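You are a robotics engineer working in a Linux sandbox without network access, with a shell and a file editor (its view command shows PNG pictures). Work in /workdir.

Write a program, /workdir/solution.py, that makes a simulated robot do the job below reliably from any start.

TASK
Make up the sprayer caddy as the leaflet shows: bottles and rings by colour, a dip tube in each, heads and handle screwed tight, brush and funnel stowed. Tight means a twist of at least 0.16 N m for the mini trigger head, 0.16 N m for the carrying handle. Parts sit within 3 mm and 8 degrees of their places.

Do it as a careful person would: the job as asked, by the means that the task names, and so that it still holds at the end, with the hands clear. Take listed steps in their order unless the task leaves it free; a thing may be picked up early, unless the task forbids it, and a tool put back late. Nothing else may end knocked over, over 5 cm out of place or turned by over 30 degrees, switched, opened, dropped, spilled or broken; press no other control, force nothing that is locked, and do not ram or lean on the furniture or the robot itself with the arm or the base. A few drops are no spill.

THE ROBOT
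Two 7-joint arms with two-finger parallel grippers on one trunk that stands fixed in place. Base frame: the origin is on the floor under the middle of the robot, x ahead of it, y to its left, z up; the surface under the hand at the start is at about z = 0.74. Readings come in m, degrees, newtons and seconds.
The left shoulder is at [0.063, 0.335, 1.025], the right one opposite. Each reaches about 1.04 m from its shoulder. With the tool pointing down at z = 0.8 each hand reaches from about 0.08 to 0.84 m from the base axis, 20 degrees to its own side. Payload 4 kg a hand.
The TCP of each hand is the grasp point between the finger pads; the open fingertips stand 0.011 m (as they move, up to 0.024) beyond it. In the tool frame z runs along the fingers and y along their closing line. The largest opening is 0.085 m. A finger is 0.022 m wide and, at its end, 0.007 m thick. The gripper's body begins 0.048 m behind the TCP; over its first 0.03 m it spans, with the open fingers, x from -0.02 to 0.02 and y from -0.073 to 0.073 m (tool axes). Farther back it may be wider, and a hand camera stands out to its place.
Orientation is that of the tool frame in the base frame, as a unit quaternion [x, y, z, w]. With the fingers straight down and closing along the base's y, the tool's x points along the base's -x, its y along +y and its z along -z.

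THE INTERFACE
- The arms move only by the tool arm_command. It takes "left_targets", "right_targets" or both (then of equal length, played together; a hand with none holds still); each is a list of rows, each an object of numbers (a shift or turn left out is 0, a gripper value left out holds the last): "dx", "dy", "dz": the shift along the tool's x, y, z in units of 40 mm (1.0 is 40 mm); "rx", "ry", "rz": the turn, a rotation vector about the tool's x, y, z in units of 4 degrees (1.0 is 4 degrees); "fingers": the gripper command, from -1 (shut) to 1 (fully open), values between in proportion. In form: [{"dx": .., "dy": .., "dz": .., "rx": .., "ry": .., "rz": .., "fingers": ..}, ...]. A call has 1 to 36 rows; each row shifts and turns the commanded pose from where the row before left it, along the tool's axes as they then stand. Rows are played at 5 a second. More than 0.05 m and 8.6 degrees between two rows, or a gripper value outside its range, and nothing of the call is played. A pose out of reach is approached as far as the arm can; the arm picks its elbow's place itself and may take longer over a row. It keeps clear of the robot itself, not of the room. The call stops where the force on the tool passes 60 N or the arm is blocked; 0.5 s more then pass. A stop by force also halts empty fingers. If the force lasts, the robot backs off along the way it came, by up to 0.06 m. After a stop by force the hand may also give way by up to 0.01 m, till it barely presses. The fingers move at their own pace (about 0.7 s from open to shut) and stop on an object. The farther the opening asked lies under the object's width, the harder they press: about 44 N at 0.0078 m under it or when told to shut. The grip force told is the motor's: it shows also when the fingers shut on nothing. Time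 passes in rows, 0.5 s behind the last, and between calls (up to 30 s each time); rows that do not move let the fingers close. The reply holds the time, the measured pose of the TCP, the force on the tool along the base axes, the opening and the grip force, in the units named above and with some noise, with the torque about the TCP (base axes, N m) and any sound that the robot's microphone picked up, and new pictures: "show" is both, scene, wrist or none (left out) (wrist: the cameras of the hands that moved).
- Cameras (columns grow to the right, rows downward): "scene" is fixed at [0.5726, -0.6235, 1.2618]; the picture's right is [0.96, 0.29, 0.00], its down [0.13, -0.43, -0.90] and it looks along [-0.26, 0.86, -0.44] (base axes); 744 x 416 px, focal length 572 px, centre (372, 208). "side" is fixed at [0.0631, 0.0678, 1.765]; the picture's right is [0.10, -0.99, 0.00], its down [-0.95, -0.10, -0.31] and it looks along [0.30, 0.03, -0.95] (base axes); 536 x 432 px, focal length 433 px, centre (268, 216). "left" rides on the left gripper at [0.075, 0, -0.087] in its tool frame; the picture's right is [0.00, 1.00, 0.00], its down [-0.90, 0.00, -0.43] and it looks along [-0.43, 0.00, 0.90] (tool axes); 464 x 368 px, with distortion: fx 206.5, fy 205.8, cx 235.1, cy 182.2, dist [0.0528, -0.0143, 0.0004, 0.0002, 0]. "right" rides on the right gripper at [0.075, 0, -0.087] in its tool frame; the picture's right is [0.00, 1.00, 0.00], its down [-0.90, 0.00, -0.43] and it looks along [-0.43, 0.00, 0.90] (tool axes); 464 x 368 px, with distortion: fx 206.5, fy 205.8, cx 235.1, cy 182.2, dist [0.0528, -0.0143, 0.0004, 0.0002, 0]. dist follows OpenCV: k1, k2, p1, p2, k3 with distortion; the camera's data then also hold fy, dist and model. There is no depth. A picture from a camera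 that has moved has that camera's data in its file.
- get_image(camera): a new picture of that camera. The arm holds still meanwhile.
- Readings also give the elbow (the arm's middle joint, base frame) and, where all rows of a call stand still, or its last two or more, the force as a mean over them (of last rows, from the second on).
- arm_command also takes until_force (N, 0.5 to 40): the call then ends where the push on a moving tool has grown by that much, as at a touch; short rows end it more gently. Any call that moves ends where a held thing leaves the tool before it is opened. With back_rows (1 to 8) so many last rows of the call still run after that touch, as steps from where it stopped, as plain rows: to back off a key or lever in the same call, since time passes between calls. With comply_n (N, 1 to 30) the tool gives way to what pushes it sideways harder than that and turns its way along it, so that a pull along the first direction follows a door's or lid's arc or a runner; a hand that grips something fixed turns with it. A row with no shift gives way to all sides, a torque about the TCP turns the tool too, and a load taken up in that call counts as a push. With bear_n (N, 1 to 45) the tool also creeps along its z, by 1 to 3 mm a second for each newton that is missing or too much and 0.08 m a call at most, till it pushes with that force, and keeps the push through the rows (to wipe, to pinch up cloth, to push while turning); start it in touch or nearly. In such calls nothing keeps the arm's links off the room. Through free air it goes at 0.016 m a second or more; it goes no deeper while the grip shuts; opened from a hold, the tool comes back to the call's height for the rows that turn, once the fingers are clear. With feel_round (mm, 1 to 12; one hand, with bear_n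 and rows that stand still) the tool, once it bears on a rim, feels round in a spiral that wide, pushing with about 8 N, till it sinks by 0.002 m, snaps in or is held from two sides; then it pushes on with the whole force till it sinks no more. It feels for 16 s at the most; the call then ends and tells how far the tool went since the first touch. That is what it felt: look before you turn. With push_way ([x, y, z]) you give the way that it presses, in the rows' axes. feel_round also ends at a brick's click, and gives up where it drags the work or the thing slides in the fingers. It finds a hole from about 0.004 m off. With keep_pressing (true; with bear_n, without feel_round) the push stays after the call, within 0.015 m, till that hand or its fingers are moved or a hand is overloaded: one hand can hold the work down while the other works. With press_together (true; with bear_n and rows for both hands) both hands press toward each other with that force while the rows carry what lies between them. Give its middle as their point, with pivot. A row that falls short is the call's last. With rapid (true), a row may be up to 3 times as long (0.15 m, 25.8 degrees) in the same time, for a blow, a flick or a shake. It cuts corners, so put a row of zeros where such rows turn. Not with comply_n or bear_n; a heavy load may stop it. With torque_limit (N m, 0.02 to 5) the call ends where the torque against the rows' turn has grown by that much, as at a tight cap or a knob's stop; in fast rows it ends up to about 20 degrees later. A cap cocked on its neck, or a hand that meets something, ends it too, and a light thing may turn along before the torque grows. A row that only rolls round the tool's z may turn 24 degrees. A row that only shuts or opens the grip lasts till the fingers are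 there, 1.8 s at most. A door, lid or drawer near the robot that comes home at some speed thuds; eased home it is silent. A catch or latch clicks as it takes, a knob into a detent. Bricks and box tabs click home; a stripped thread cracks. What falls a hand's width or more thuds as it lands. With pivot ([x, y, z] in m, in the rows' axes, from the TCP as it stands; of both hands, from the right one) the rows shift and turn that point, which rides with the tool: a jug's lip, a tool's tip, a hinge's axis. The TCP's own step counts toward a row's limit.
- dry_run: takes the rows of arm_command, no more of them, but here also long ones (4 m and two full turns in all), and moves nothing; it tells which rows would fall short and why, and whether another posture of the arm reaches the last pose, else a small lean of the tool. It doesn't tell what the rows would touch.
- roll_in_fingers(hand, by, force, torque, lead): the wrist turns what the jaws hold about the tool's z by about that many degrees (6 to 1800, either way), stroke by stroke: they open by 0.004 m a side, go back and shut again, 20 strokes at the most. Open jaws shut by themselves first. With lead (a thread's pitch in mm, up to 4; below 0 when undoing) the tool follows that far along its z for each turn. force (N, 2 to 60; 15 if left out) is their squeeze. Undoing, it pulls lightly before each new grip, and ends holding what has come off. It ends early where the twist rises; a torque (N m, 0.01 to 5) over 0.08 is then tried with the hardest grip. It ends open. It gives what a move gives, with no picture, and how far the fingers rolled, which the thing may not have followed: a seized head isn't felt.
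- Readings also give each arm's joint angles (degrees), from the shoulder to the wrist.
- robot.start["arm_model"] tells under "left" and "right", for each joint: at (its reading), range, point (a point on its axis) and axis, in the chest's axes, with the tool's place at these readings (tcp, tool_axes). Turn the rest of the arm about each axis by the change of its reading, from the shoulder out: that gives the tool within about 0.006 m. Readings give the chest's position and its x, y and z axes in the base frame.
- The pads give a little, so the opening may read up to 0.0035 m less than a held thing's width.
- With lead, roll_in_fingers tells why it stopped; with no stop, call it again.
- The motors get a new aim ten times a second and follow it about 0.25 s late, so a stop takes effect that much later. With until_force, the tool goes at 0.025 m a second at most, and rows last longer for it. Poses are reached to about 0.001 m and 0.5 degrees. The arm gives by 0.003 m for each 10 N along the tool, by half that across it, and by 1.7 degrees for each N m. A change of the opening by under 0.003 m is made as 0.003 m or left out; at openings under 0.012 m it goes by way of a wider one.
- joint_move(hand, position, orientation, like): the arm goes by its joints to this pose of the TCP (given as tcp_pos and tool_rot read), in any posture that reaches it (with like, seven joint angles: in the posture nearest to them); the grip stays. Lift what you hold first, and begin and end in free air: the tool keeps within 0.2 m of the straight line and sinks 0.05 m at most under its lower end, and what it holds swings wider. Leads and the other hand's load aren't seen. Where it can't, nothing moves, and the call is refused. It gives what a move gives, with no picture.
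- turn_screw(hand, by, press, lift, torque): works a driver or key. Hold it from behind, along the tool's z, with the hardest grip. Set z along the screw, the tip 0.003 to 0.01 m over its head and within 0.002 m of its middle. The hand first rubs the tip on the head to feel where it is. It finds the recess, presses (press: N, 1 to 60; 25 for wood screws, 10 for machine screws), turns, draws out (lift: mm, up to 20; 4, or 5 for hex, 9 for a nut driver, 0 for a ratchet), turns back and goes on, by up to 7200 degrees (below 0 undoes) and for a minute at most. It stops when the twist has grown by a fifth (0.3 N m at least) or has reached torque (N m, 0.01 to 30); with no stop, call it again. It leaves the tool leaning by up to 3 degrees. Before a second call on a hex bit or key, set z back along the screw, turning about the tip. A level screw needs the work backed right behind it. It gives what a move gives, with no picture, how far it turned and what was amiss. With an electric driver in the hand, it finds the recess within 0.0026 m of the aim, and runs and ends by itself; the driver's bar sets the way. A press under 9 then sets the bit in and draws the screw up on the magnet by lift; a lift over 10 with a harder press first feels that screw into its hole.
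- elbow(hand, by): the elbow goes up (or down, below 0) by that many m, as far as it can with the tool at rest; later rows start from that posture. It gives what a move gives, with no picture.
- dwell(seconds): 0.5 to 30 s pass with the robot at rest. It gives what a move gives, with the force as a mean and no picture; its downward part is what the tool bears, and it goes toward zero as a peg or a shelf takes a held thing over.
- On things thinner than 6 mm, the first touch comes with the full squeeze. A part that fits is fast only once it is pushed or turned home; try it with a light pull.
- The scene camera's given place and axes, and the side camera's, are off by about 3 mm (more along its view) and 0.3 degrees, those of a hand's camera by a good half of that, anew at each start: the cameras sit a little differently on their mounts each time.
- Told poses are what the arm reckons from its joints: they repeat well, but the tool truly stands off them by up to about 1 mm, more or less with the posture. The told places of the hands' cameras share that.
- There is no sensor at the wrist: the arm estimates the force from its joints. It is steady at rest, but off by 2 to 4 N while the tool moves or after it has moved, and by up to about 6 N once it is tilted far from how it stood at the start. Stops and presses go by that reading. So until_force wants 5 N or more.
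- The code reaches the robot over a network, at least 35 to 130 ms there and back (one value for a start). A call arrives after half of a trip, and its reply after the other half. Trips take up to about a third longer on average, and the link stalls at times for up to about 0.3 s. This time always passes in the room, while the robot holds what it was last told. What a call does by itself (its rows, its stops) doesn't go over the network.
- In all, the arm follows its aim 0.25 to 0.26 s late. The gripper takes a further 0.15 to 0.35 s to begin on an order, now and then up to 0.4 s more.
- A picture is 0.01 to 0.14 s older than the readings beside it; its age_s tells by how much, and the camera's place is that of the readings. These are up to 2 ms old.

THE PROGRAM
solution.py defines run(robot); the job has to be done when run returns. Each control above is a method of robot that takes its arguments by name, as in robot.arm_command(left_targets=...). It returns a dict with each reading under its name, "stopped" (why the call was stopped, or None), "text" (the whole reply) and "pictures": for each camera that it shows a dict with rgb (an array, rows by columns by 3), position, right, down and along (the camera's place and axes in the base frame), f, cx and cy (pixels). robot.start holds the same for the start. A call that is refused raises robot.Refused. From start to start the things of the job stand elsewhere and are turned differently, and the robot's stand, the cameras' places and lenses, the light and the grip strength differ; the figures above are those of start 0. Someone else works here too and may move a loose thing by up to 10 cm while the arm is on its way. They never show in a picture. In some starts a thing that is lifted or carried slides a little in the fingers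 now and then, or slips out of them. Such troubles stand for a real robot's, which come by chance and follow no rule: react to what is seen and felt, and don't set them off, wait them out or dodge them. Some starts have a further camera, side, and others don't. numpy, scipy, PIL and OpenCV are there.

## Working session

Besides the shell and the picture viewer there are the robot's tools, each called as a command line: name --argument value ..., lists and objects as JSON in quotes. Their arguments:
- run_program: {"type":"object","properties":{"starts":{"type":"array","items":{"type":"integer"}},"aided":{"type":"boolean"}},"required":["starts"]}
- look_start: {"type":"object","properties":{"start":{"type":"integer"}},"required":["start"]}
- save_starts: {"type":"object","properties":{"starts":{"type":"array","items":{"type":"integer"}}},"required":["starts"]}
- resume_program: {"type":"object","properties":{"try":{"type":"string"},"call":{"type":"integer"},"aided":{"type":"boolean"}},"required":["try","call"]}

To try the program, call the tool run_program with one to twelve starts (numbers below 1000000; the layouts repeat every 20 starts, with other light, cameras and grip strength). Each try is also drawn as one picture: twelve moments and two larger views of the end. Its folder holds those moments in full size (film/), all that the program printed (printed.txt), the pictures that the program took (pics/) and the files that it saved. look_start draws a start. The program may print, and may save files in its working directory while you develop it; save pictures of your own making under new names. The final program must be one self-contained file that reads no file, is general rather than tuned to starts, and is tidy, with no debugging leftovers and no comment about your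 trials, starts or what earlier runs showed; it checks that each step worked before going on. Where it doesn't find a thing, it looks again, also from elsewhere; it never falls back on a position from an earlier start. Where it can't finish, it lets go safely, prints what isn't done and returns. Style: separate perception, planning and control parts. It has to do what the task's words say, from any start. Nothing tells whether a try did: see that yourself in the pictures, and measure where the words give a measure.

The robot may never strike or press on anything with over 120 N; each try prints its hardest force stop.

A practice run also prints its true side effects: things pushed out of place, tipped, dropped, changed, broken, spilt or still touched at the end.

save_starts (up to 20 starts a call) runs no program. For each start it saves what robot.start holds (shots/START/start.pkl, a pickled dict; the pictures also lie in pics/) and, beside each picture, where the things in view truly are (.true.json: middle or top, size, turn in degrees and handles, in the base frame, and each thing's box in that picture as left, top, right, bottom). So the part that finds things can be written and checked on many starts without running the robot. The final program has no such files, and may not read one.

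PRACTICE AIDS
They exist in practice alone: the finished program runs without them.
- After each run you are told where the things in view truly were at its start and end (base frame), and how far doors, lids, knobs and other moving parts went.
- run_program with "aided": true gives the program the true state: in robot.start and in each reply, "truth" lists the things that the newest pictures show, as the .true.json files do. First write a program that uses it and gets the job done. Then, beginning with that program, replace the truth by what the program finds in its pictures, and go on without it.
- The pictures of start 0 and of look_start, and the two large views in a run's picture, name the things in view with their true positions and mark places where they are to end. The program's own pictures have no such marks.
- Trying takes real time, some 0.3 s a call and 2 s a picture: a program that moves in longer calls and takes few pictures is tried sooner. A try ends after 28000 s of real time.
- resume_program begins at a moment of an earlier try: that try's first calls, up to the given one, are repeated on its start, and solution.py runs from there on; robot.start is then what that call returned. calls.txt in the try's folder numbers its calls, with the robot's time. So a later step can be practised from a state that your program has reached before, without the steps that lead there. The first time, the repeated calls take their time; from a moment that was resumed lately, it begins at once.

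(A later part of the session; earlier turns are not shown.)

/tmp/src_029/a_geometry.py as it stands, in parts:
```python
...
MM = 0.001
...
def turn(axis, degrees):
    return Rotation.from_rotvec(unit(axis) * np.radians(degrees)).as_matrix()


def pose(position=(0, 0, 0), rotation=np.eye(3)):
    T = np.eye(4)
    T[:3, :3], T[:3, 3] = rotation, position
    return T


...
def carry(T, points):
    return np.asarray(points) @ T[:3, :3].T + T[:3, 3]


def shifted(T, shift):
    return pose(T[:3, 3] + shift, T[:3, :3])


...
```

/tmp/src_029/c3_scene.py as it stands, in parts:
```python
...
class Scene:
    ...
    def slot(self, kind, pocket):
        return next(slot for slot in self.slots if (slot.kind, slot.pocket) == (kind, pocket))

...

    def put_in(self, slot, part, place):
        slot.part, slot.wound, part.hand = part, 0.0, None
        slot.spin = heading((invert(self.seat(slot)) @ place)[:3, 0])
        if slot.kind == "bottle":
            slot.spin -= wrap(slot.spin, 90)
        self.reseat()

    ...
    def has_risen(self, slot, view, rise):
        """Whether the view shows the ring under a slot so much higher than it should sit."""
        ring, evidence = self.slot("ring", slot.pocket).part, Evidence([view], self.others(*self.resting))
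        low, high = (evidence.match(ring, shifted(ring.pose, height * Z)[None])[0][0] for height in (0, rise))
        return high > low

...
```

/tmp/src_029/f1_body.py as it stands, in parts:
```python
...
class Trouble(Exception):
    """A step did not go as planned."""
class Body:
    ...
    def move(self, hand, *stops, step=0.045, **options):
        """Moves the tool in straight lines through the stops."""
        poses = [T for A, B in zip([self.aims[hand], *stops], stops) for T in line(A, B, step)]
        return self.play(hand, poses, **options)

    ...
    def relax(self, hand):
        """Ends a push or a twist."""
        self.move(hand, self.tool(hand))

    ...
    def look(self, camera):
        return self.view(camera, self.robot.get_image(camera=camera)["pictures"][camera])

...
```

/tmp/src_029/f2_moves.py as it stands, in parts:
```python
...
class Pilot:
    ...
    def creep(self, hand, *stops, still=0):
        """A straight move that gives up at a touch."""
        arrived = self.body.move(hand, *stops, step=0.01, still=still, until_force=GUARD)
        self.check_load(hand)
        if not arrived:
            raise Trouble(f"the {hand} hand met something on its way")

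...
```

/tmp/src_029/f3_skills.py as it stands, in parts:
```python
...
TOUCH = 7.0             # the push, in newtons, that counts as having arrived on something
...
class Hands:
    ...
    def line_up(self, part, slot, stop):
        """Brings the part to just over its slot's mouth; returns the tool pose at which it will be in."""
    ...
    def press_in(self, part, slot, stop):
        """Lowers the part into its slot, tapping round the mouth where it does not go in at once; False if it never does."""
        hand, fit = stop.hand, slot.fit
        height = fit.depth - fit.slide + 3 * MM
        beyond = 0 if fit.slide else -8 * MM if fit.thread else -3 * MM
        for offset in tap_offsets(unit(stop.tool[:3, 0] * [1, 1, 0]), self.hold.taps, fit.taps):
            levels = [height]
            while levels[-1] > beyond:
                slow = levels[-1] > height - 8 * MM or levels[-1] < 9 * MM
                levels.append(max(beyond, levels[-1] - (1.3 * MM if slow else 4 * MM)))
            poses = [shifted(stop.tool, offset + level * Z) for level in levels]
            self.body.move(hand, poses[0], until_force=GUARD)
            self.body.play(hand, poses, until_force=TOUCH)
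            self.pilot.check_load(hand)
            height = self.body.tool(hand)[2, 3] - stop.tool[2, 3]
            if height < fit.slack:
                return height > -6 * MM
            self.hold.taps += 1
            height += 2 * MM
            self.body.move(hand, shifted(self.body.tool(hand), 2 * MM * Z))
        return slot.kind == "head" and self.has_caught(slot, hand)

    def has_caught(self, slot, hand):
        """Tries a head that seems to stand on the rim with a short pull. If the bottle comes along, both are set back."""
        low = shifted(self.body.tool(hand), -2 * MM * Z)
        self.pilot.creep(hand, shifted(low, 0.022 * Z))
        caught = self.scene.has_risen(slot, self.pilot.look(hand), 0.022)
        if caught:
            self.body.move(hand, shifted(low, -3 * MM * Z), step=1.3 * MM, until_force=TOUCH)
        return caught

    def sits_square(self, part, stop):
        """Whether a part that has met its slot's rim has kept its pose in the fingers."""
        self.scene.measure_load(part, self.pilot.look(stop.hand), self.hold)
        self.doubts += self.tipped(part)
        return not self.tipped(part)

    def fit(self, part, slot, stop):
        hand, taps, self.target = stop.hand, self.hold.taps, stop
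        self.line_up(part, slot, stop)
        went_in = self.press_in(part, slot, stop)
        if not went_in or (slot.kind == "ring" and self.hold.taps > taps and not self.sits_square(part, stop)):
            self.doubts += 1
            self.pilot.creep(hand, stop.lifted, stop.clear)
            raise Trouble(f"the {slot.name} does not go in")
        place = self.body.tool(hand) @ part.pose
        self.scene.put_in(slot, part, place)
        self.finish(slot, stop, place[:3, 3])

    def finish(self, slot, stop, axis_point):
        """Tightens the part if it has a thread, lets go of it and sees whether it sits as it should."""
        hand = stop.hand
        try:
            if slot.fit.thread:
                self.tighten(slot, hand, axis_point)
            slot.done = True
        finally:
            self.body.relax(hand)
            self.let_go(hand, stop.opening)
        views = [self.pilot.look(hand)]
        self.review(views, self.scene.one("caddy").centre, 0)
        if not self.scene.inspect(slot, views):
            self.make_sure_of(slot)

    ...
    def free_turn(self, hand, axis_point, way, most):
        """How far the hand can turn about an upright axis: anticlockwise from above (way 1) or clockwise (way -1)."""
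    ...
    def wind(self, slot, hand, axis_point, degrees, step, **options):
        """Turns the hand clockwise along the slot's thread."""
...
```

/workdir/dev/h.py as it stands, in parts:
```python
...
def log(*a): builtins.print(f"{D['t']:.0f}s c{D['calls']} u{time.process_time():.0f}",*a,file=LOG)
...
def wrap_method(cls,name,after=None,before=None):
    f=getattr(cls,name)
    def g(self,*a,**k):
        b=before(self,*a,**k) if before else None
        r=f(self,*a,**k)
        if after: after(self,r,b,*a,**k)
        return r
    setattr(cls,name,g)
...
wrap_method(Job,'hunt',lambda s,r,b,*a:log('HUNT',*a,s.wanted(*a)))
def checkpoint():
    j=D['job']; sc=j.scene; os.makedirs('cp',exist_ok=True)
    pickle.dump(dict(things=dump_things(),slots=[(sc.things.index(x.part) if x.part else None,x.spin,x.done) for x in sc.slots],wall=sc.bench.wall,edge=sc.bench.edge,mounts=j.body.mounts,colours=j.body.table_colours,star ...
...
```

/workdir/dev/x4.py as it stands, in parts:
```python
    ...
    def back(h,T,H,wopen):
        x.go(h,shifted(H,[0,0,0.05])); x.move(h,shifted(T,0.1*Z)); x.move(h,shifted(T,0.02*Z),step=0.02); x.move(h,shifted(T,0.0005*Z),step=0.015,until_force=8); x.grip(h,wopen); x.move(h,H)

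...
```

```bash
cd /workdir; python3 - <<'E'
f='src/f3_skills.py'; s=open(f).read()
s=s.replace('''            self.body.move(hand, shifted(self.body.tool(hand), 2 * MM * Z))
        return slot.kind == "head" and self.has_caught(slot, hand)

    def has_caught(self, slot, hand):
        """Tries a head that seems to stand on the rim with a short pull. If the bottle comes along, both are set back."""
        low = shifted(self.body.tool(hand), -2 * MM * Z)
        self.pilot.creep(hand, shifted(low, 0.022 * Z))
        caught = self.scene.has_risen(slot, self.pilot.look(hand), 0.022)
        if caught:
            self.body.move(hand, shifted(low, -3 * MM * Z), step=1.3 * MM, until_force=TOUCH)
        return caught
''','''            self.body.move(hand, shifted(self.body.tool(hand), 2 * MM * Z))
        return slot.kind == "head" and self.has_caught(slot, hand)

    def has_caught(self, slot, hand):
        """Tries a head that may only stand on the rim with a short pull. If the bottle comes along, both are set back."""
        self.body.relax(hand)
        low = self.body.tool(hand)
        self.pilot.creep(hand, shifted(low, 0.02 * Z))
        caught = self.scene.has_risen(slot, self.pilot.look(hand), 0.02)
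        if caught:
            self.body.move(hand, shifted(low, -5 * MM * Z), step=1.3 * MM, until_force=TOUCH)
        return caught

    def start_thread(self, part, slot, hand):
        """Gives a head its first turn. It may be let go if that draws it down, or if it stands a pull."""
        tool = self.body.tool(hand)
        axis_point = carry(tool, part.pose[:3, 3])
        stroke = self.free_turn(hand, axis_point, -1, 250)
        self.wind(slot, hand, axis_point, stroke, 7.5, bear_n=12, torque_limit=0.35)
        return tool[2, 3] - self.body.tool(hand)[2, 3] > 1.3 * MM or self.has_caught(slot, hand)
''')
old=s[s.index('    def fit(self, part, slot, stop):'):s.index('    def finish(self, slot')]
new='''    def fit(self, part, slot, stop):
        hand, taps, self.target, slot.wound = stop.hand, self.hold.taps, stop, 0.0
        self.line_up(part, slot, stop)
        is_in = self.press_in(part, slot, stop)
        place = self.body.tool(hand) @ part.pose
        if is_in and slot.kind == "head":
            is_in = self.start_thread(part, slot, hand)
        elif is_in and slot.kind == "ring" and self.hold.taps > taps:
            is_in = self.sits_square(part, stop)
        if not is_in:
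            self.doubts += 1
            lifted = pose(stop.lifted[:3, 3], self.body.aims[hand][:3, :3])
            self.pilot.creep(hand, lifted, shifted(lifted, stop.way))
            raise Trouble(f"the {slot.name} does not go in")
        self.scene.put_in(slot, part, self.body.tool(hand) @ part.pose, slot.wound)
        self.finish(slot, stop, place[:3, 3])

'''
s=s.replace(old,new); open(f,'w').write(s)
f='src/c3_scene.py'; s=open(f).read()
s=s.replace('''    def put_in(self, slot, part, place):
        slot.part, slot.wound, part.hand = part, 0.0, None''','''    def put_in(self, slot, part, place, wound=0.0):
        slot.part, slot.wound, part.hand = part, wound, None''')
open(f,'w').write(s)
f='dev/h.py'; s=open(f).read()
s=s.replace("def checkpoint():","""wrap_method(Hands,'has_caught',lambda s,r,b,*a:log(' CAUGHT',r))
wrap_method(Hands,'start_thread',lambda s,r,b,p,slot,h:log(' THREAD',r,f'sunk {(b-s.body.tool(h)[2,3])*1000:.1f} wound {slot.wound:.0f}'),lambda s,p,slot,h:s.body.tool(h)[2,3])
if globals().get('WITNESS'): wrap_method(Hands,'press_in',None,lambda s,p,slot,st:slot.kind in WITNESS and log(' witness',slot.kind,f"v{s.body.look('scene').index}"))
def checkpoint():""")
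open(f,'w').write(s)
E
grep -n "wrap_method(Hands,'tighten'" dev/h.py | cut -c1-250
```

```text
75:wrap_method(Hands,'tighten',lambda s,r,b,slot,*a:log(' tight',slot.kind,f'from {b:.0f} turned {b-slot.spin:.0f} spin {wrap(slot.spin):.0f}'),lambda s,slot,*a:slot.spin)
```

```bash
cd /workdir; python3 - <<'E'
f='src/f3_skills.py'; s=open(f).read()
s=s.replace('''        self.body.relax(hand)
        low = self.body.tool(hand)
''','''        low = self.body.tool(hand)
''')
old=s[s.index('    def start_thread('):s.index('    def sits_square')]
new='''    def start_thread(self, slot, hand, axis_point):
        """Gives a head its first turn. It is safe to let go of if that draws it down, or if it stands a pull."""
        height = self.body.tool(hand)[2, 3]
        self.wind(slot, hand, axis_point, self.free_turn(hand, axis_point, -1, 250), 7.5, bear_n=12, torque_limit=0.35)
        self.body.relax(hand)
        return height - self.body.tool(hand)[2, 3] > 1.3 * MM or self.has_caught(slot, hand)

'''
s=s.replace(old,new)
s=s.replace('''        place = self.body.tool(hand) @ part.pose
        if is_in and slot.kind == "head":
            is_in = self.start_thread(part, slot, hand)''','''        axis_point = carry(self.body.tool(hand), part.pose[:3, 3])
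        if is_in and slot.kind == "head":
            is_in = self.start_thread(slot, hand, axis_point)''').replace("self.finish(slot, stop, place[:3, 3])","self.finish(slot, stop, axis_point)")
open(f,'w').write(s)
f='dev/h.py'; s=open(f).read()
s=s.replace("f'from {b:.0f} turned {b-slot.spin:.0f} spin","f'from {b:.0f} turned {slot.wound:.0f} spin").replace("lambda s,r,b,p,slot,h:log(' THREAD'","lambda s,r,b,slot,h,a:log(' THREAD'").replace("lambda s,p,slot,h:s.body.tool(h)[2,3])","lambda s,slot,h,a:s.body.tool(h)[2,3])")
open(f,'w').write(s)
E
grep -n "relax" -A3 runs/029_start26/log.txt | head -0; sed -n '/wind 280.1/,+3p' runs/029_start26/log.txt | cut -c1-150; grep -A2 "wind 3[23]0" runs/029_start2[01]/log.txt | cut -c1-170 | head -24;  grep -B2 "wind 3[23]0" runs/029_start2[01]/log.txt | cut -c1-190 | grep arm_c
```

```text
1186s c704 u79   wind 280.1 twist 0.04 w0.0178
1187s c705 u79    . arm_c l 1  [0.5329 0.1497 0.9031] F [-0.2, 1.7, 2.9] Mz 0.17 w 0.0178 42.3 q [-12  49 -62  86  45  71 109]
1188s c706 u79    . arm_c l 1  [0.5327 0.1493 0.9008] F [0.7, 1.5, -0.5] Mz 0.13 w 0.0851 0.1 q [-12  50 -62  86  45  71 109]
1189s c707 u79    . arm_c l 1  [0.5377 0.1488 0.8998] F [-0.3, 0.9, 0.7] Mz -0.06 w 0.0851 0.1 q [-11  50 -62  84  45  73 109]
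```

```bash
cd /workdir; python3 - <<'E'
f='src/f3_skills.py'; s=open(f).read()
s=s.replace('''        self.body.relax(hand)
        return height - self.body.tool(hand)[2, 3] > 1.3 * MM or self.has_caught(slot, hand)
''','''        sunk = height - self.body.tool(hand)[2, 3]
        self.body.relax(hand)
        return sunk > 1.3 * MM or self.has_caught(slot, hand)
''')
open(f,'w').write(s)
f='dev/h.py'; s=open(f).read()
s=s.replace("def checkpoint():","""if globals().get('PULL'): wrap_method(Hands,'start_thread',lambda s,r,b,slot,h,a:r and slot.pocket in PULL and s.has_caught(slot,h))
def checkpoint():""")
open(f,'w').write(s)
E
echo "RESUME=None; MAXT=30; ONLY=lambda x: True; WITNESS=('head','handle'); PULL=('yellow',)" > dev/cfg.py; python3 dev/mk.py cfg.py h.py; python3 -m pyflakes solution.py 2>/dev/null | head
```

```text
(no output)
```

run_program --starts '[23,26,30,31,32,33,34,35,36,37]'

```text
start 23: the program ran to its end; ended at 1536 s after 890 calls; force stops 0; side effects: none; picture: runs/030_start23/film.png
truly, at the start (base frame, m): sprayer caddy middle [0.525, 0.15, 0.765], turned -90.0 degrees; blue square bottle middle [0.379, 0.448, 0.79], turned -163.0 degrees; blue neck ring middle [0.334, 0.165, 0.744], turned -132.0 degrees; dip tube middle [0.597, -0.114, 0.799], turned 93.0 degrees; red square bottle middle [0.432, 0.345, 0.79], turned -41.0 degrees; red neck ring middle [0.364, 0.309, 0.744], turned -98.0 degrees; dip tube middle [0.561, -0.116, 0.799], turned 93.0 degrees; yellow square bottle middle [0.577, 0.319, 0.79], turned 59.0 degrees; yellow neck ring middle [0.319, 0.101, 0.744], turned 50.0 degrees; dip tube middle [0.525, -0.118, 0.799], turned 93.0 degrees; green square bottle middle [0.527, 0.403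, 0.79], turned 39.0 degrees; green neck ring middle [0.421, 0.277, 0.744], turned -74.0 degrees; dip tube middle [0.489, -0.12, 0.799], turned 93.0 degrees; neck brush middle [0.449, -0.122, 0.798], turned 93.0 degrees; mini funnel middle [0.368, -0.1, 0.774], turned 167.0 degrees; mini trigger head middle [0.65, -0.02, 0.752], turned 47.0 degrees
truly, at the end (base frame, m): sprayer caddy middle [0.528, 0.151, 0.765], turned -91.0 degrees; blue square bottle middle [0.578, 0.2, 0.796], turned 177.0 degrees; blue neck ring middle [0.578, 0.2, 0.828], turned -121.0 degrees; dip tube middle [0.578, 0.2, 0.812], turned 124.0 degrees; red square bottle middle [0.577, 0.1, 0.796], turned -93.0 degrees; red neck ring middle [0.576, 0.1, 0.828], turned -117.0 degrees; dip tube middle [0.577, 0.1, 0.812], turned 127.0 degrees; yellow square bottle middle [0.478, 0.201, 0.796], turned -3.0 degrees; yellow neck ring middle [0.479, 0.202, 0.828], turned 26.0 degrees; dip tube middle [0.478, 0.202, 0.812], turned 122.0 degrees; green square bottle middle [0.477, 0.101, 0.796], turned -3.0 degrees; green neck ring middle [0.477, 0.102, 0.828], turned -94.0 degrees; dip tube middle [0.477, 0.101, 0.812], turned 158.0 degrees; neck brush middle [0.594, 0.15, 0.796], turned 135.0 degrees; mini funnel middle [0.463, 0.151, 0.778], turned 51.0 degrees; mini trigger head middle [0.578, 0.211, 0.858], turned -91.0 degrees
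1536s The caddy is made up. 
sim 1536 cpu 81 real 3014 calls 890 mem 166

start 26: the program ran to its end; ended at 1429 s after 849 calls; force stops 0; side effects: none; picture: runs/030_start26/film.png
truly, at the start (base frame, m): sprayer caddy middle [0.475, 0.1, 0.765], turned -90.0 degrees; blue square bottle middle [0.33, 0.39, 0.79], turned 85.0 degrees; blue neck ring middle [0.268, 0.126, 0.744], turned -78.0 degrees; dip tube middle [0.57, -0.202, 0.799], turned 89.0 degrees; red square bottle middle [0.408, 0.299, 0.79], turned 140.0 degrees; red neck ring middle [0.272, 0.291, 0.744], turned -74.0 degrees; dip tube middle [0.534, -0.202, 0.799], turned 89.0 degrees; yellow square bottle middle [0.516, 0.235, 0.79], turned 120.0 degrees; yellow neck ring middle [0.34, 0.113, 0.744], turned 106.0 degrees; dip tube middle [0.498, -0.201, 0.799], turned 89.0 degrees; green square bottle middle [0.442, 0.396, 0.79], turned 36.0 degrees; green neck ring middle [0.333, 0.236, 0.744], turned 101.0 degrees; dip tube middle [0.462, -0.2, 0.799], turned 89.0 degrees; neck brush middle [0.422, -0.2, 0.798], turned 89.0 degrees; mini funnel middle [0.357, -0.154, 0.772], turned 11.0 degrees; mini trigger head middle [0.502, -0.031, 0.756], turned 161.0 degrees
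truly, at the end (base frame, m): sprayer caddy middle [0.475, 0.101, 0.765], turned -91.0 degrees; blue square bottle middle [0.526, 0.15, 0.796], turned 86.0 degrees; blue neck ring middle [0.525, 0.15, 0.828], turned -105.0 degrees; dip tube middle [0.525, 0.149, 0.812], turned 53.0 degrees; red square bottle middle [0.524, 0.05, 0.796], turned 87.0 degrees; red neck ring middle [0.524, 0.05, 0.828], turned -117.0 degrees; dip tube middle [0.524, 0.05, 0.812], turned 105.0 degrees; yellow square bottle middle [0.426, 0.152, 0.796], turned 87.0 degrees; yellow neck ring middle [0.425, 0.152, 0.828], turned 96.0 degrees; dip tube middle [0.426, 0.151, 0.812], turned 82.0 degrees; green square bottle middle [0.424, 0.052, 0.796], turned -4.0 degrees; green neck ring middle [0.424, 0.052, 0.828], turned 74.0 degrees; dip tube middle [0.424, 0.052, 0.812], turned 114.0 degrees; neck brush middle [0.541, 0.1, 0.796], turned 132.0 degrees; mini funnel middle [0.411, 0.101, 0.778], turned 14.0 degrees; mini trigger head middle [0.419, 0.043, 0.858], turned 61.0 degrees
1429s The caddy is made up. 
sim 1429 cpu 88 real 2777 calls 849 mem 167

start 30: the program ran to its end; ended at 1895 s after 1112 calls; force stops 0; side effects: none; picture: runs/030_start30/film.png
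truly, at the start (base frame, m): sprayer caddy middle [0.575, 0.1, 0.765], turned -90.0 degrees; blue square bottle middle [0.533, 0.426, 0.79], turned 89.0 degrees; blue neck ring middle [0.405, 0.065, 0.744], turned -57.0 degrees; dip tube middle [0.602, -0.188, 0.799], turned 90.0 degrees; red square bottle middle [0.446, 0.295, 0.79], turned 98.0 degrees; red neck ring middle [0.493, 0.366, 0.744], turned 179.0 degrees; dip tube middle [0.566, -0.188, 0.799], turned 90.0 degrees; yellow square bottle middle [0.594, 0.257, 0.79], turned -165.0 degrees; yellow neck ring middle [0.36, 0.13, 0.744], turned 27.0 degrees; dip tube middle [0.53, -0.188, 0.799], turned 90.0 degrees; green square bottle middle [0.605, 0.386, 0.79], turned 159.0 degrees; green neck ring middle [0.53, 0.266, 0.744], turned -19.0 degrees; dip tube middle [0.494, -0.187, 0.799], turned 90.0 degrees; neck brush middle [0.454, -0.187, 0.798], turned 90.0 degrees; mini funnel middle [0.404, -0.187, 0.78], turned 90.0 degrees; mini trigger head middle [0.638, -0.092, 0.764], turned -28.0 degrees
truly, at the end (base frame, m): sprayer caddy middle [0.576, 0.101, 0.765], turned -94.0 degrees; blue square bottle middle [0.63, 0.147, 0.796], turned 84.0 degrees; blue neck ring middle [0.631, 0.147, 0.828], turned -41.0 degrees; dip tube middle [0.63, 0.147, 0.812], turned 105.0 degrees; red square bottle middle [0.623, 0.047, 0.796], turned 85.0 degrees; red neck ring middle [0.623, 0.047, 0.828], turned 132.0 degrees; dip tube middle [0.623, 0.047, 0.812], turned 99.0 degrees; yellow square bottle middle [0.53, 0.154, 0.796], turned 175.0 degrees; yellow neck ring middle [0.53, 0.154, 0.828], turned 2.0 degrees; dip tube middle [0.53, 0.154, 0.812], turned 52.0 degrees; green square bottle middle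 [0.523, 0.055, 0.796], turned 84.0 degrees; green neck ring middle [0.523, 0.055, 0.828], turned -58.0 degrees; dip tube middle [0.523, 0.054, 0.812], turned 54.0 degrees; neck brush middle [0.642, 0.096, 0.796], turned 139.0 degrees; mini funnel middle [0.513, 0.105, 0.778], turned 105.0 degrees; mini trigger head middle [0.533, 0.051, 0.859], turned 162.0 degrees
797s Not where it was: head.
814s Trouble: the right hand did not get hold of the head.
932s Trouble: the head at the blue pocket does not go in.
999s Trouble: the head at the blue pocket does not go in.
1895s The caddy is made up. 
sim 1895 cpu 116 real 3461 calls 1112 mem 164

start 31: the program ran to its end; ended at 1453 s after 877 calls; force stops 0; side effects: none; picture: runs/030_start31/film.png
truly, at the start (base frame, m): sprayer caddy middle [0.568, 0.109, 0.765], turned -89.0 degrees; blue square bottle middle [0.445, 0.375, 0.79], turned 66.0 degrees; blue neck ring middle [0.398, 0.111, 0.744], turned -164.0 degrees; dip tube middle [0.622, -0.191, 0.799], turned 86.0 degrees; red square bottle middle [0.516, 0.332, 0.79], turned 23.0 degrees; red neck ring middle [0.378, 0.253, 0.744], turned -151.0 degrees; dip tube middle [0.586, -0.189, 0.799], turned 86.0 degrees; yellow square bottle middle [0.681, 0.249, 0.79], turned -38.0 degrees; yellow neck ring middle [0.365, 0.002, 0.744], turned -165.0 degrees; dip tube middle [0.55, -0.187, 0.799], turned 86.0 degrees; green square bottle middle [0.586, 0.271, 0.79], turned 15.0 degrees; green neck ring middle [0.51, 0.265, 0.744], turned 123.0 degrees; dip tube middle [0.514, -0.184, 0.799], turned 86.0 degrees; neck brush middle [0.474, -0.182, 0.798], turned 86.0 degrees; mini funnel middle [0.403, -0.217, 0.772], turned 4.0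 degrees; mini trigger head middle [0.663, -0.046, 0.752], turned -89.0 degrees
truly, at the end (base frame, m): sprayer caddy middle [0.573, 0.112, 0.765], turned -92.0 degrees; blue square bottle middle [0.625, 0.16, 0.796], turned 85.0 degrees; blue neck ring middle [0.625, 0.16, 0.828], turned -149.0 degrees; dip tube middle [0.625, 0.16, 0.812], turned 120.0 degrees; red square bottle middle [0.621, 0.06, 0.796], turned -5.0 degrees; red neck ring middle [0.621, 0.06, 0.828], turned -173.0 degrees; dip tube middle [0.621, 0.06, 0.812], turned 100.0 degrees; yellow square bottle middle [0.525, 0.164, 0.796], turned -94.0 degrees; yellow neck ring middle [0.524, 0.164, 0.828], turned -136.0 degrees; dip tube middle [0.524, 0.164, 0.812], turned 57.0 degrees; green square bottle middle [0.521, 0.064, 0.796], turned -5.0 degrees; green neck ring middle [0.521, 0.063, 0.828], turned 89.0 degrees; dip tube middle [0.521, 0.063, 0.812], turned 22.0 degrees; neck brush middle [0.639, 0.11, 0.796], turned 126.0 degrees; mini funnel middle [0.509, 0.115, 0.778], turned 23.0 degrees; mini trigger head middle [0.522, 0.174, 0.859], turned -72.0 degrees
276s Trouble: the green ring slipped out of the left hand.
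884s Not where it was: head.
1453s The caddy is made up. 
sim 1453 cpu 83 real 2673 calls 877 mem 164

start 32: the program ran to its end; ended at 1955 s after 1151 calls; force stops 0; side effects: none; picture: runs/030_start32/film.png
truly, at the start (base frame, m): sprayer caddy middle [0.502, 0.089, 0.765], turned -96.0 degrees; blue square bottle middle [0.324, 0.333, 0.79], turned 4.0 degrees; blue neck ring middle [0.317, 0.118, 0.744], turned 150.0 degrees; dip tube middle [0.508, -0.202, 0.799], turned 93.0 degrees; red square bottle middle [0.381, 0.262, 0.79], turned 79.0 degrees; red neck ring middle [0.328, 0.182, 0.744], turned -3.0 degrees; dip tube middle [0.472, -0.204, 0.799], turned 93.0 degrees; yellow square bottle middle [0.487, 0.237, 0.79], turned -59.0 degrees; yellow neck ring middle [0.327, 0.039, 0.744], turned -138.0 degrees; dip tube middle [0.436, -0.205, 0.799], turned 93.0 degrees; green square bottle middle [0.433, 0.41, 0.79], turned 150.0 degrees; green neck ring middle [0.238, 0.037, 0.744], turned 60.0 degrees; dip tube middle [0.401, -0.207, 0.799], turned 93.0 degrees; neck brush middle [0.361, -0.209, 0.798], turned 93.0 degrees; mini funnel middle [0.311, -0.212, 0.78], turned 93.0 degrees; mini trigger head middle [0.579, -0.046, 0.752], turned 77.0 degrees
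truly, at the end (base frame, m): sprayer caddy middle [0.503, 0.09, 0.765], turned -99.0 degrees; blue square bottle middle [0.561, 0.131, 0.796], turned -11.0 degrees; blue neck ring middle [0.561, 0.131, 0.828], turned 128.0 degrees; dip tube middle [0.561, 0.132, 0.812], turned 165.0 degrees; red square bottle middle [0.544, 0.032, 0.796], turned 78.0 degrees; red neck ring middle [0.544, 0.033, 0.828], turned -42.0 degrees; dip tube middle [0.544, 0.033, 0.812], turned 147.0 degrees; yellow square bottle middle [0.462, 0.148, 0.796], turned -102.0 degrees; yellow neck ring middle [0.462, 0.148, 0.828], turned -147.0 degrees; dip tube middle [0.462, 0.148, 0.812], turned 115.0 degrees; green square bottle middle [0.446, 0.049, 0.796], turned 79.0 degrees; green neck ring middle [0.446, 0.049, 0.828], turned 34.0 degrees; dip tube middle [0.446, 0.049, 0.812], turned 103.0 degrees; neck brush middle [0.568, 0.079, 0.796], turned 112.0 degrees; mini funnel middle [0.44, 0.101, 0.778], turned -178.0 degrees; mini trigger head middle [0.551, 0.025, 0.858], turned 133.0 degrees
1389s Trouble: the head at the blue pocket does not go in.
1463s Trouble: the head at the blue pocket does not go in.
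1955s The caddy is made up. 
sim 1955 cpu 107 real 3614 calls 1151 mem 167

start 33: the program ran to its end; ended at 1664 s after 1026 calls; force stops 0; side effects: none; picture: runs/030_start33/film.png
truly, at the start (base frame, m): sprayer caddy middle [0.533, 0.06, 0.765], turned 92.0 degrees; blue square bottle middle [0.4, 0.348, 0.79], turned 137.0 degrees; blue neck ring middle [0.306, 0.071, 0.744], turned 58.0 degrees; dip tube middle [0.56, -0.195, 0.799], turned 90.0 degrees; red square bottle middle [0.394, 0.24, 0.79], turned 115.0 degrees; red neck ring middle [0.298, 0.309, 0.744], turned -118.0 degrees; dip tube middle [0.524, -0.195, 0.799], turned 90.0 degrees; yellow square bottle middle [0.489, 0.199, 0.79], turned -91.0 degrees; yellow neck ring middle [0.395, 0.083, 0.744], turned -158.0 degrees; dip tube middle [0.488, -0.195, 0.799], turned 90.0 degrees; green square bottle middle [0.474, 0.344, 0.79], turned -84.0 degrees; green neck ring middle [0.275, 0.2, 0.744], turned -100.0 degrees; dip tube middle [0.452, -0.195, 0.799], turned 90.0 degrees; neck brush middle [0.412, -0.195, 0.798], turned 90.0 degrees; mini funnel middle [0.362, -0.195, 0.78], turned 90.0 degrees; mini trigger head middle [0.632, -0.151, 0.752], turned 175.0 degrees
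truly, at the end (base frame, m): sprayer caddy middle [0.534, 0.059, 0.765], turned 91.0 degrees; blue square bottle middle [0.485, 0.008, 0.796], turned 89.0 degrees; blue neck ring middle [0.485, 0.009, 0.828], turned 28.0 degrees; dip tube middle [0.485, 0.009, 0.812], turned 112.0 degrees; red square bottle middle [0.483, 0.108, 0.796], turned 89.0 degrees; red neck ring middle [0.482, 0.109, 0.828], turned -140.0 degrees; dip tube middle [0.482, 0.109, 0.812], turned 91.0 degrees; yellow square bottle middle [0.585, 0.011, 0.796], turned -91.0 degrees; yellow neck ring middle [0.584, 0.011, 0.828], turned -175.0 degrees; dip tube middle [0.585, 0.011, 0.812], turned 91.0 degrees; green square bottle middle [0.583, 0.11, 0.796], turned -91.0 degrees; green neck ring middle [0.583, 0.111, 0.828], turned -130.0 degrees; dip tube middle [0.583, 0.111, 0.812], turned -154.0 degrees; neck brush middle [0.468, 0.058, 0.796], turned 155.0 degrees; mini funnel middle [0.598, 0.061, 0.778], turned 37.0 degrees; mini trigger head middle [0.481, -0.001, 0.858], turned 64.0 degrees
812s Trouble: the head at the yellow pocket does not go in.
1664s The caddy is made up. 
sim 1664 cpu 109 real 3228 calls 1026 mem 165

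start 34: the program ran to its end; ended at 2219 s after 1370 calls; force stops 0; side effects: none; picture: runs/030_start34/film.png
truly, at the start (base frame, m): sprayer caddy middle [0.552, 0.109, 0.765], turned -85.0 degrees; blue square bottle middle [0.442, 0.415, 0.79], turned -118.0 degrees; blue neck ring middle [0.397, 0.145, 0.744], turned 82.0 degrees; dip tube middle [0.571, -0.215, 0.799], turned 89.0 degrees; red square bottle middle [0.402, 0.232, 0.79], turned 61.0 degrees; red neck ring middle [0.31, 0.273, 0.744], turned 119.0 degrees; dip tube middle [0.535, -0.214, 0.799], turned 89.0 degrees; yellow square bottle middle [0.508, 0.253, 0.79], turned 168.0 degrees; yellow neck ring middle [0.368, 0.0, 0.744], turned 84.0 degrees; dip tube middle [0.499, -0.213, 0.799], turned 89.0 degrees; green square bottle middle [0.592, 0.352, 0.79], turned 54.0 degrees; green neck ring middle [0.313, 0.137, 0.744], turned -112.0 degrees; dip tube middle [0.463, -0.212, 0.799], turned 89.0 degrees; neck brush middle [0.423, -0.212, 0.798], turned 89.0 degrees; mini funnel middle [0.384, -0.151, 0.772], turned -152.0 degrees; mini trigger head middle [0.676, -0.066, 0.752], turned -77.0 degrees
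truly, at the end (base frame, m): sprayer caddy middle [0.553, 0.109, 0.765], turned -86.0 degrees; blue square bottle middle [0.599, 0.162, 0.796], turned -178.0 degrees; blue neck ring middle [0.6, 0.161, 0.828], turned 90.0 degrees; dip tube middle [0.599, 0.162, 0.812], turned 60.0 degrees; red square bottle middle [0.606, 0.062, 0.796], turned 91.0 degrees; red neck ring middle [0.606, 0.063, 0.828], turned 84.0 degrees; dip tube middle [0.606, 0.063, 0.812], turned 98.0 degrees; yellow square bottle middle [0.5, 0.155, 0.796], turned -179.0 degrees; yellow neck ring middle [0.5, 0.155, 0.828], turned 120.0 degrees; dip tube middle [0.499, 0.155, 0.812], turned 89.0 degrees; green square bottle middle [0.507, 0.055, 0.796], turned 2.0 degrees; green neck ring middle [0.507, 0.055, 0.828], turned -143.0 degrees; dip tube middle [0.506, 0.056, 0.812], turned 60.0 degrees; neck brush middle [0.619, 0.113, 0.796], turned 97.0 degrees; mini funnel middle [0.489, 0.104, 0.778], turned 40.0 degrees; mini trigger head middle [0.509, 0.159, 0.858], turned -158.0 degrees
902s Trouble: the head at the yellow pocket does not go in.
968s Trouble: the head at the yellow pocket does not go in.
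1071s Trouble: the head at the red pocket does not go in.
1140s Trouble: the head at the red pocket does not go in.
1253s Trouble: the head at the blue pocket does not go in.
1320s Trouble: the head at the blue pocket does not go in.
1689s Trouble: the head slipped out of the left hand.
2058s Trouble: the right hand did not get hold of the funnel.
2218s The caddy is made up. 
sim 2218 cpu 103 real 4299 calls 1370 mem 164

start 35: the program ran to its end; ended at 1760 s after 1048 calls; force stops 0; side effects: none; picture: runs/030_start35/film.png
truly, at the start (base frame, m): sprayer caddy middle [0.475, 0.1, 0.765], turned -90.0 degrees; blue square bottle middle [0.388, 0.392, 0.79], turned -172.0 degrees; blue neck ring middle [0.27, 0.115, 0.744], turned 90.0 degrees; dip tube middle [0.626, -0.211, 0.799], turned 89.0 degrees; red square bottle middle [0.349, 0.25, 0.79], turned 94.0 degrees; red neck ring middle [0.302, 0.185, 0.744], turned -52.0 degrees; dip tube middle [0.59, -0.211, 0.799], turned 89.0 degrees; yellow square bottle middle [0.538, 0.265, 0.79], turned 121.0 degrees; yellow neck ring middle [0.288, 0.006, 0.744], turned -161.0 degrees; dip tube middle [0.554, -0.211, 0.799], turned 89.0 degrees; green square bottle middle [0.462, 0.319, 0.79], turned 98.0 degrees; green neck ring middle [0.29, 0.317, 0.744], turned -65.0 degrees; dip tube middle [0.518, -0.21, 0.799], turned 89.0 degrees; neck brush middle [0.478, -0.21, 0.798], turned 89.0 degrees; mini funnel middle [0.428, -0.209, 0.78], turned 89.0 degrees; mini trigger head middle [0.595, -0.065, 0.752], turned -170.0 degrees
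truly, at the end (base frame, m): sprayer caddy middle [0.475, 0.104, 0.765], turned -93.0 degrees; blue square bottle middle [0.527, 0.152, 0.796], turned 175.0 degrees; blue neck ring middle [0.527, 0.153, 0.828], turned 60.0 degrees; dip tube middle [0.527, 0.153, 0.812], turned 52.0 degrees; red square bottle middle [0.522, 0.052, 0.796], turned 85.0 degrees; red neck ring middle [0.522, 0.052, 0.828], turned -78.0 degrees; dip tube middle [0.522, 0.052, 0.812], turned 114.0 degrees; yellow square bottle middle [0.427, 0.157, 0.796], turned 85.0 degrees; yellow neck ring middle [0.427, 0.156, 0.828], turned -134.0 degrees; dip tube middle [0.427, 0.157, 0.812], turned 60.0 degrees; green square bottle middle [0.422, 0.057, 0.796], turned 85.0 degrees; green neck ring middle [0.422, 0.057, 0.828], turned -88.0 degrees; dip tube middle [0.423, 0.057, 0.812], turned 116.0 degrees; neck brush middle [0.541, 0.101, 0.796], turned 132.0 degrees; mini funnel middle [0.411, 0.108, 0.778], turned 144.0 degrees; mini trigger head middle [0.528, 0.162, 0.858], turned -97.0 degrees
314s Not where it was: yellow ring.
1304s Trouble: the left hand was held up on its way.
1536s Trouble: the right hand did not get hold of the funnel.
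1666s Trouble: the funnel does not go in.
1760s The caddy is made up. 
sim 1760 cpu 107 real 3235 calls 1048 mem 167

start 36: the program ran to its end; ended at 1533 s after 893 calls; force stops 0; side effects: none; picture: runs/030_start36/film.png
truly, at the start (base frame, m): sprayer caddy middle [0.564, 0.218, 0.765], turned -74.0 degrees; blue square bottle middle [0.358, 0.49, 0.79], turned 89.0 degrees; blue neck ring middle [0.389, 0.203, 0.744], turned 154.0 degrees; dip tube middle [0.652, -0.102, 0.799], turned 89.0 degrees; red square bottle middle [0.434, 0.498, 0.79], turned 3.0 degrees; red neck ring middle [0.333, 0.385, 0.744], turned 64.0 degrees; dip tube middle [0.616, -0.101, 0.799], turned 89.0 degrees; yellow square bottle middle [0.488, 0.393, 0.79], turned 20.0 degrees; yellow neck ring middle [0.398, 0.131, 0.744], turned 170.0 degrees; dip tube middle [0.58, -0.1, 0.799], turned 89.0 degrees; green square bottle middle [0.572, 0.414, 0.79], turned 29.0 degrees; green neck ring middle [0.32, 0.269, 0.744], turned 137.0 degrees; dip tube middle [0.545, -0.099, 0.799], turned 89.0 degrees; neck brush middle [0.505, -0.098, 0.798], turned 89.0 degrees; mini funnel middle [0.455, -0.097, 0.78], turned 89.0 degrees; mini trigger head middle [0.656, 0.024, 0.752], turned -62.0 degrees
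truly, at the end (base frame, m): sprayer caddy middle [0.566, 0.218, 0.765], turned -74.0 degrees; blue square bottle middle [0.6, 0.28, 0.796], turned 13.0 degrees; blue neck ring middle [0.6, 0.28, 0.828], turned 165.0 degrees; dip tube middle [0.6, 0.28, 0.812], turned 128.0 degrees; red square bottle middle [0.627, 0.183, 0.796], turned -77.0 degrees; red neck ring middle [0.627, 0.183, 0.828], turned 32.0 degrees; dip tube middle [0.627, 0.184, 0.812], turned 101.0 degrees; yellow square bottle middle [0.504, 0.253, 0.796], turned 13.0 degrees; yellow neck ring middle [0.505, 0.253, 0.828], turned -171.0 degrees; dip tube middle [0.505, 0.253, 0.812], turned 96.0 degrees; green square bottle middle [0.531, 0.156, 0.796], turned 13.0 degrees; green neck ring middle [0.53, 0.156, 0.828], turned 103.0 degrees; dip tube middle [0.531, 0.156, 0.812], turned 95.0 degrees; neck brush middle [0.629, 0.236, 0.796], turned 147.0 degrees; mini funnel middle [0.504, 0.201, 0.778], turned 74.0 degrees; mini trigger head middle [0.598, 0.29, 0.858], turned -79.0 degrees
1533s The caddy is made up. 
sim 1533 cpu 88 real 2812 calls 893 mem 168

start 37: the program ran to its end; ended at 1853 s after 1089 calls; force stops 0; side effects: none; picture: runs/030_start37/film.png
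truly, at the start (base frame, m): sprayer caddy middle [0.593, 0.102, 0.765], turned -93.0 degrees; blue square bottle middle [0.446, 0.276, 0.79], turned 31.0 degrees; blue neck ring middle [0.403, 0.107, 0.744], turned 141.0 degrees; dip tube middle [0.659, -0.192, 0.799], turned 87.0 degrees; red square bottle middle [0.527, 0.255, 0.79], turned 32.0 degrees; red neck ring middle [0.416, 0.356, 0.744], turned -164.0 degrees; dip tube middle [0.624, -0.19, 0.799], turned 87.0 degrees; yellow square bottle middle [0.625, 0.246, 0.79], turned -160.0 degrees; yellow neck ring middle [0.37, 0.027, 0.744], turned 130.0 degrees; dip tube middle [0.588, -0.189, 0.799], turned 87.0 degrees; green square bottle middle [0.7, 0.31, 0.79], turned 19.0 degrees; green neck ring middle [0.442, 0.201, 0.744], turned -51.0 degrees; dip tube middle [0.552, -0.187, 0.799], turned 87.0 degrees; neck brush middle [0.512, -0.185, 0.798], turned 87.0 degrees; mini funnel middle [0.462, -0.182, 0.78], turned 87.0 degrees; mini trigger head middle [0.712, -0.099, 0.752], turned -96.0 degrees
truly, at the end (base frame, m): sprayer caddy middle [0.594, 0.103, 0.765], turned -93.0 degrees; blue square bottle middle [0.647, 0.15, 0.796], turned -5.0 degrees; blue neck ring middle [0.647, 0.15, 0.828], turned 154.0 degrees; dip tube middle [0.647, 0.15, 0.812], turned 101.0 degrees; red square bottle middle [0.641, 0.05, 0.796], turned -6.0 degrees; red neck ring middle [0.642, 0.05, 0.828], turned 147.0 degrees; dip tube middle [0.642, 0.05, 0.812], turned 113.0 degrees; yellow square bottle middle [0.547, 0.156, 0.796], turned 174.0 degrees; yellow neck ring middle [0.547, 0.156, 0.828], turned 151.0 degrees; dip tube middle [0.548, 0.156, 0.812], turned 173.0 degrees; green square bottle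 middle [0.542, 0.056, 0.796], turned -5.0 degrees; green neck ring middle [0.542, 0.055, 0.828], turned -69.0 degrees; dip tube middle [0.542, 0.056, 0.812], turned 160.0 degrees; neck brush middle [0.661, 0.099, 0.796], turned -22.0 degrees; mini funnel middle [0.531, 0.106, 0.778], turned 146.0 degrees; mini trigger head middle [0.641, 0.158, 0.859], turned -57.0 degrees
1328s Trouble: the left hand does not see the handle where it is held out.
1344s Trouble: the left hand does not see the handle where it is held out.
1409s Trouble: the left hand does not see the handle where it is held out.
1423s Trouble: the left hand does not see the handle where it is held out.
1486s Trouble: the left hand does not see the handle where it is held out.
1500s Trouble: the left hand does not see the handle where it is held out.
1581s Not where it was: handle.
_targets": rows[first:first + 36]}, **options)
                    ~~~~~~~~~~~~~~~~~~~~~~^^^^^^^^^^^^^^^^^^^^^^^^^^^^^^^^^^^^^^^^^^^^^^^^^^^^^^^^^^
  File "solution.py", line 2930, in f
    try: r=getattr(s.r,n)(**k)
           ~~~~~~~~~~~~~~^^^^^
           ~~~~~~~~~~~~^^
Refused: row 1 steps farther than a row can; nothing moved

1690s Trouble: row 1 steps farther than a row can; nothing moved.
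1746s Not where it was: brush.
1853s Not done: handle. 
sim 1853 cpu 126 real 3248 calls 1089 mem 164
```

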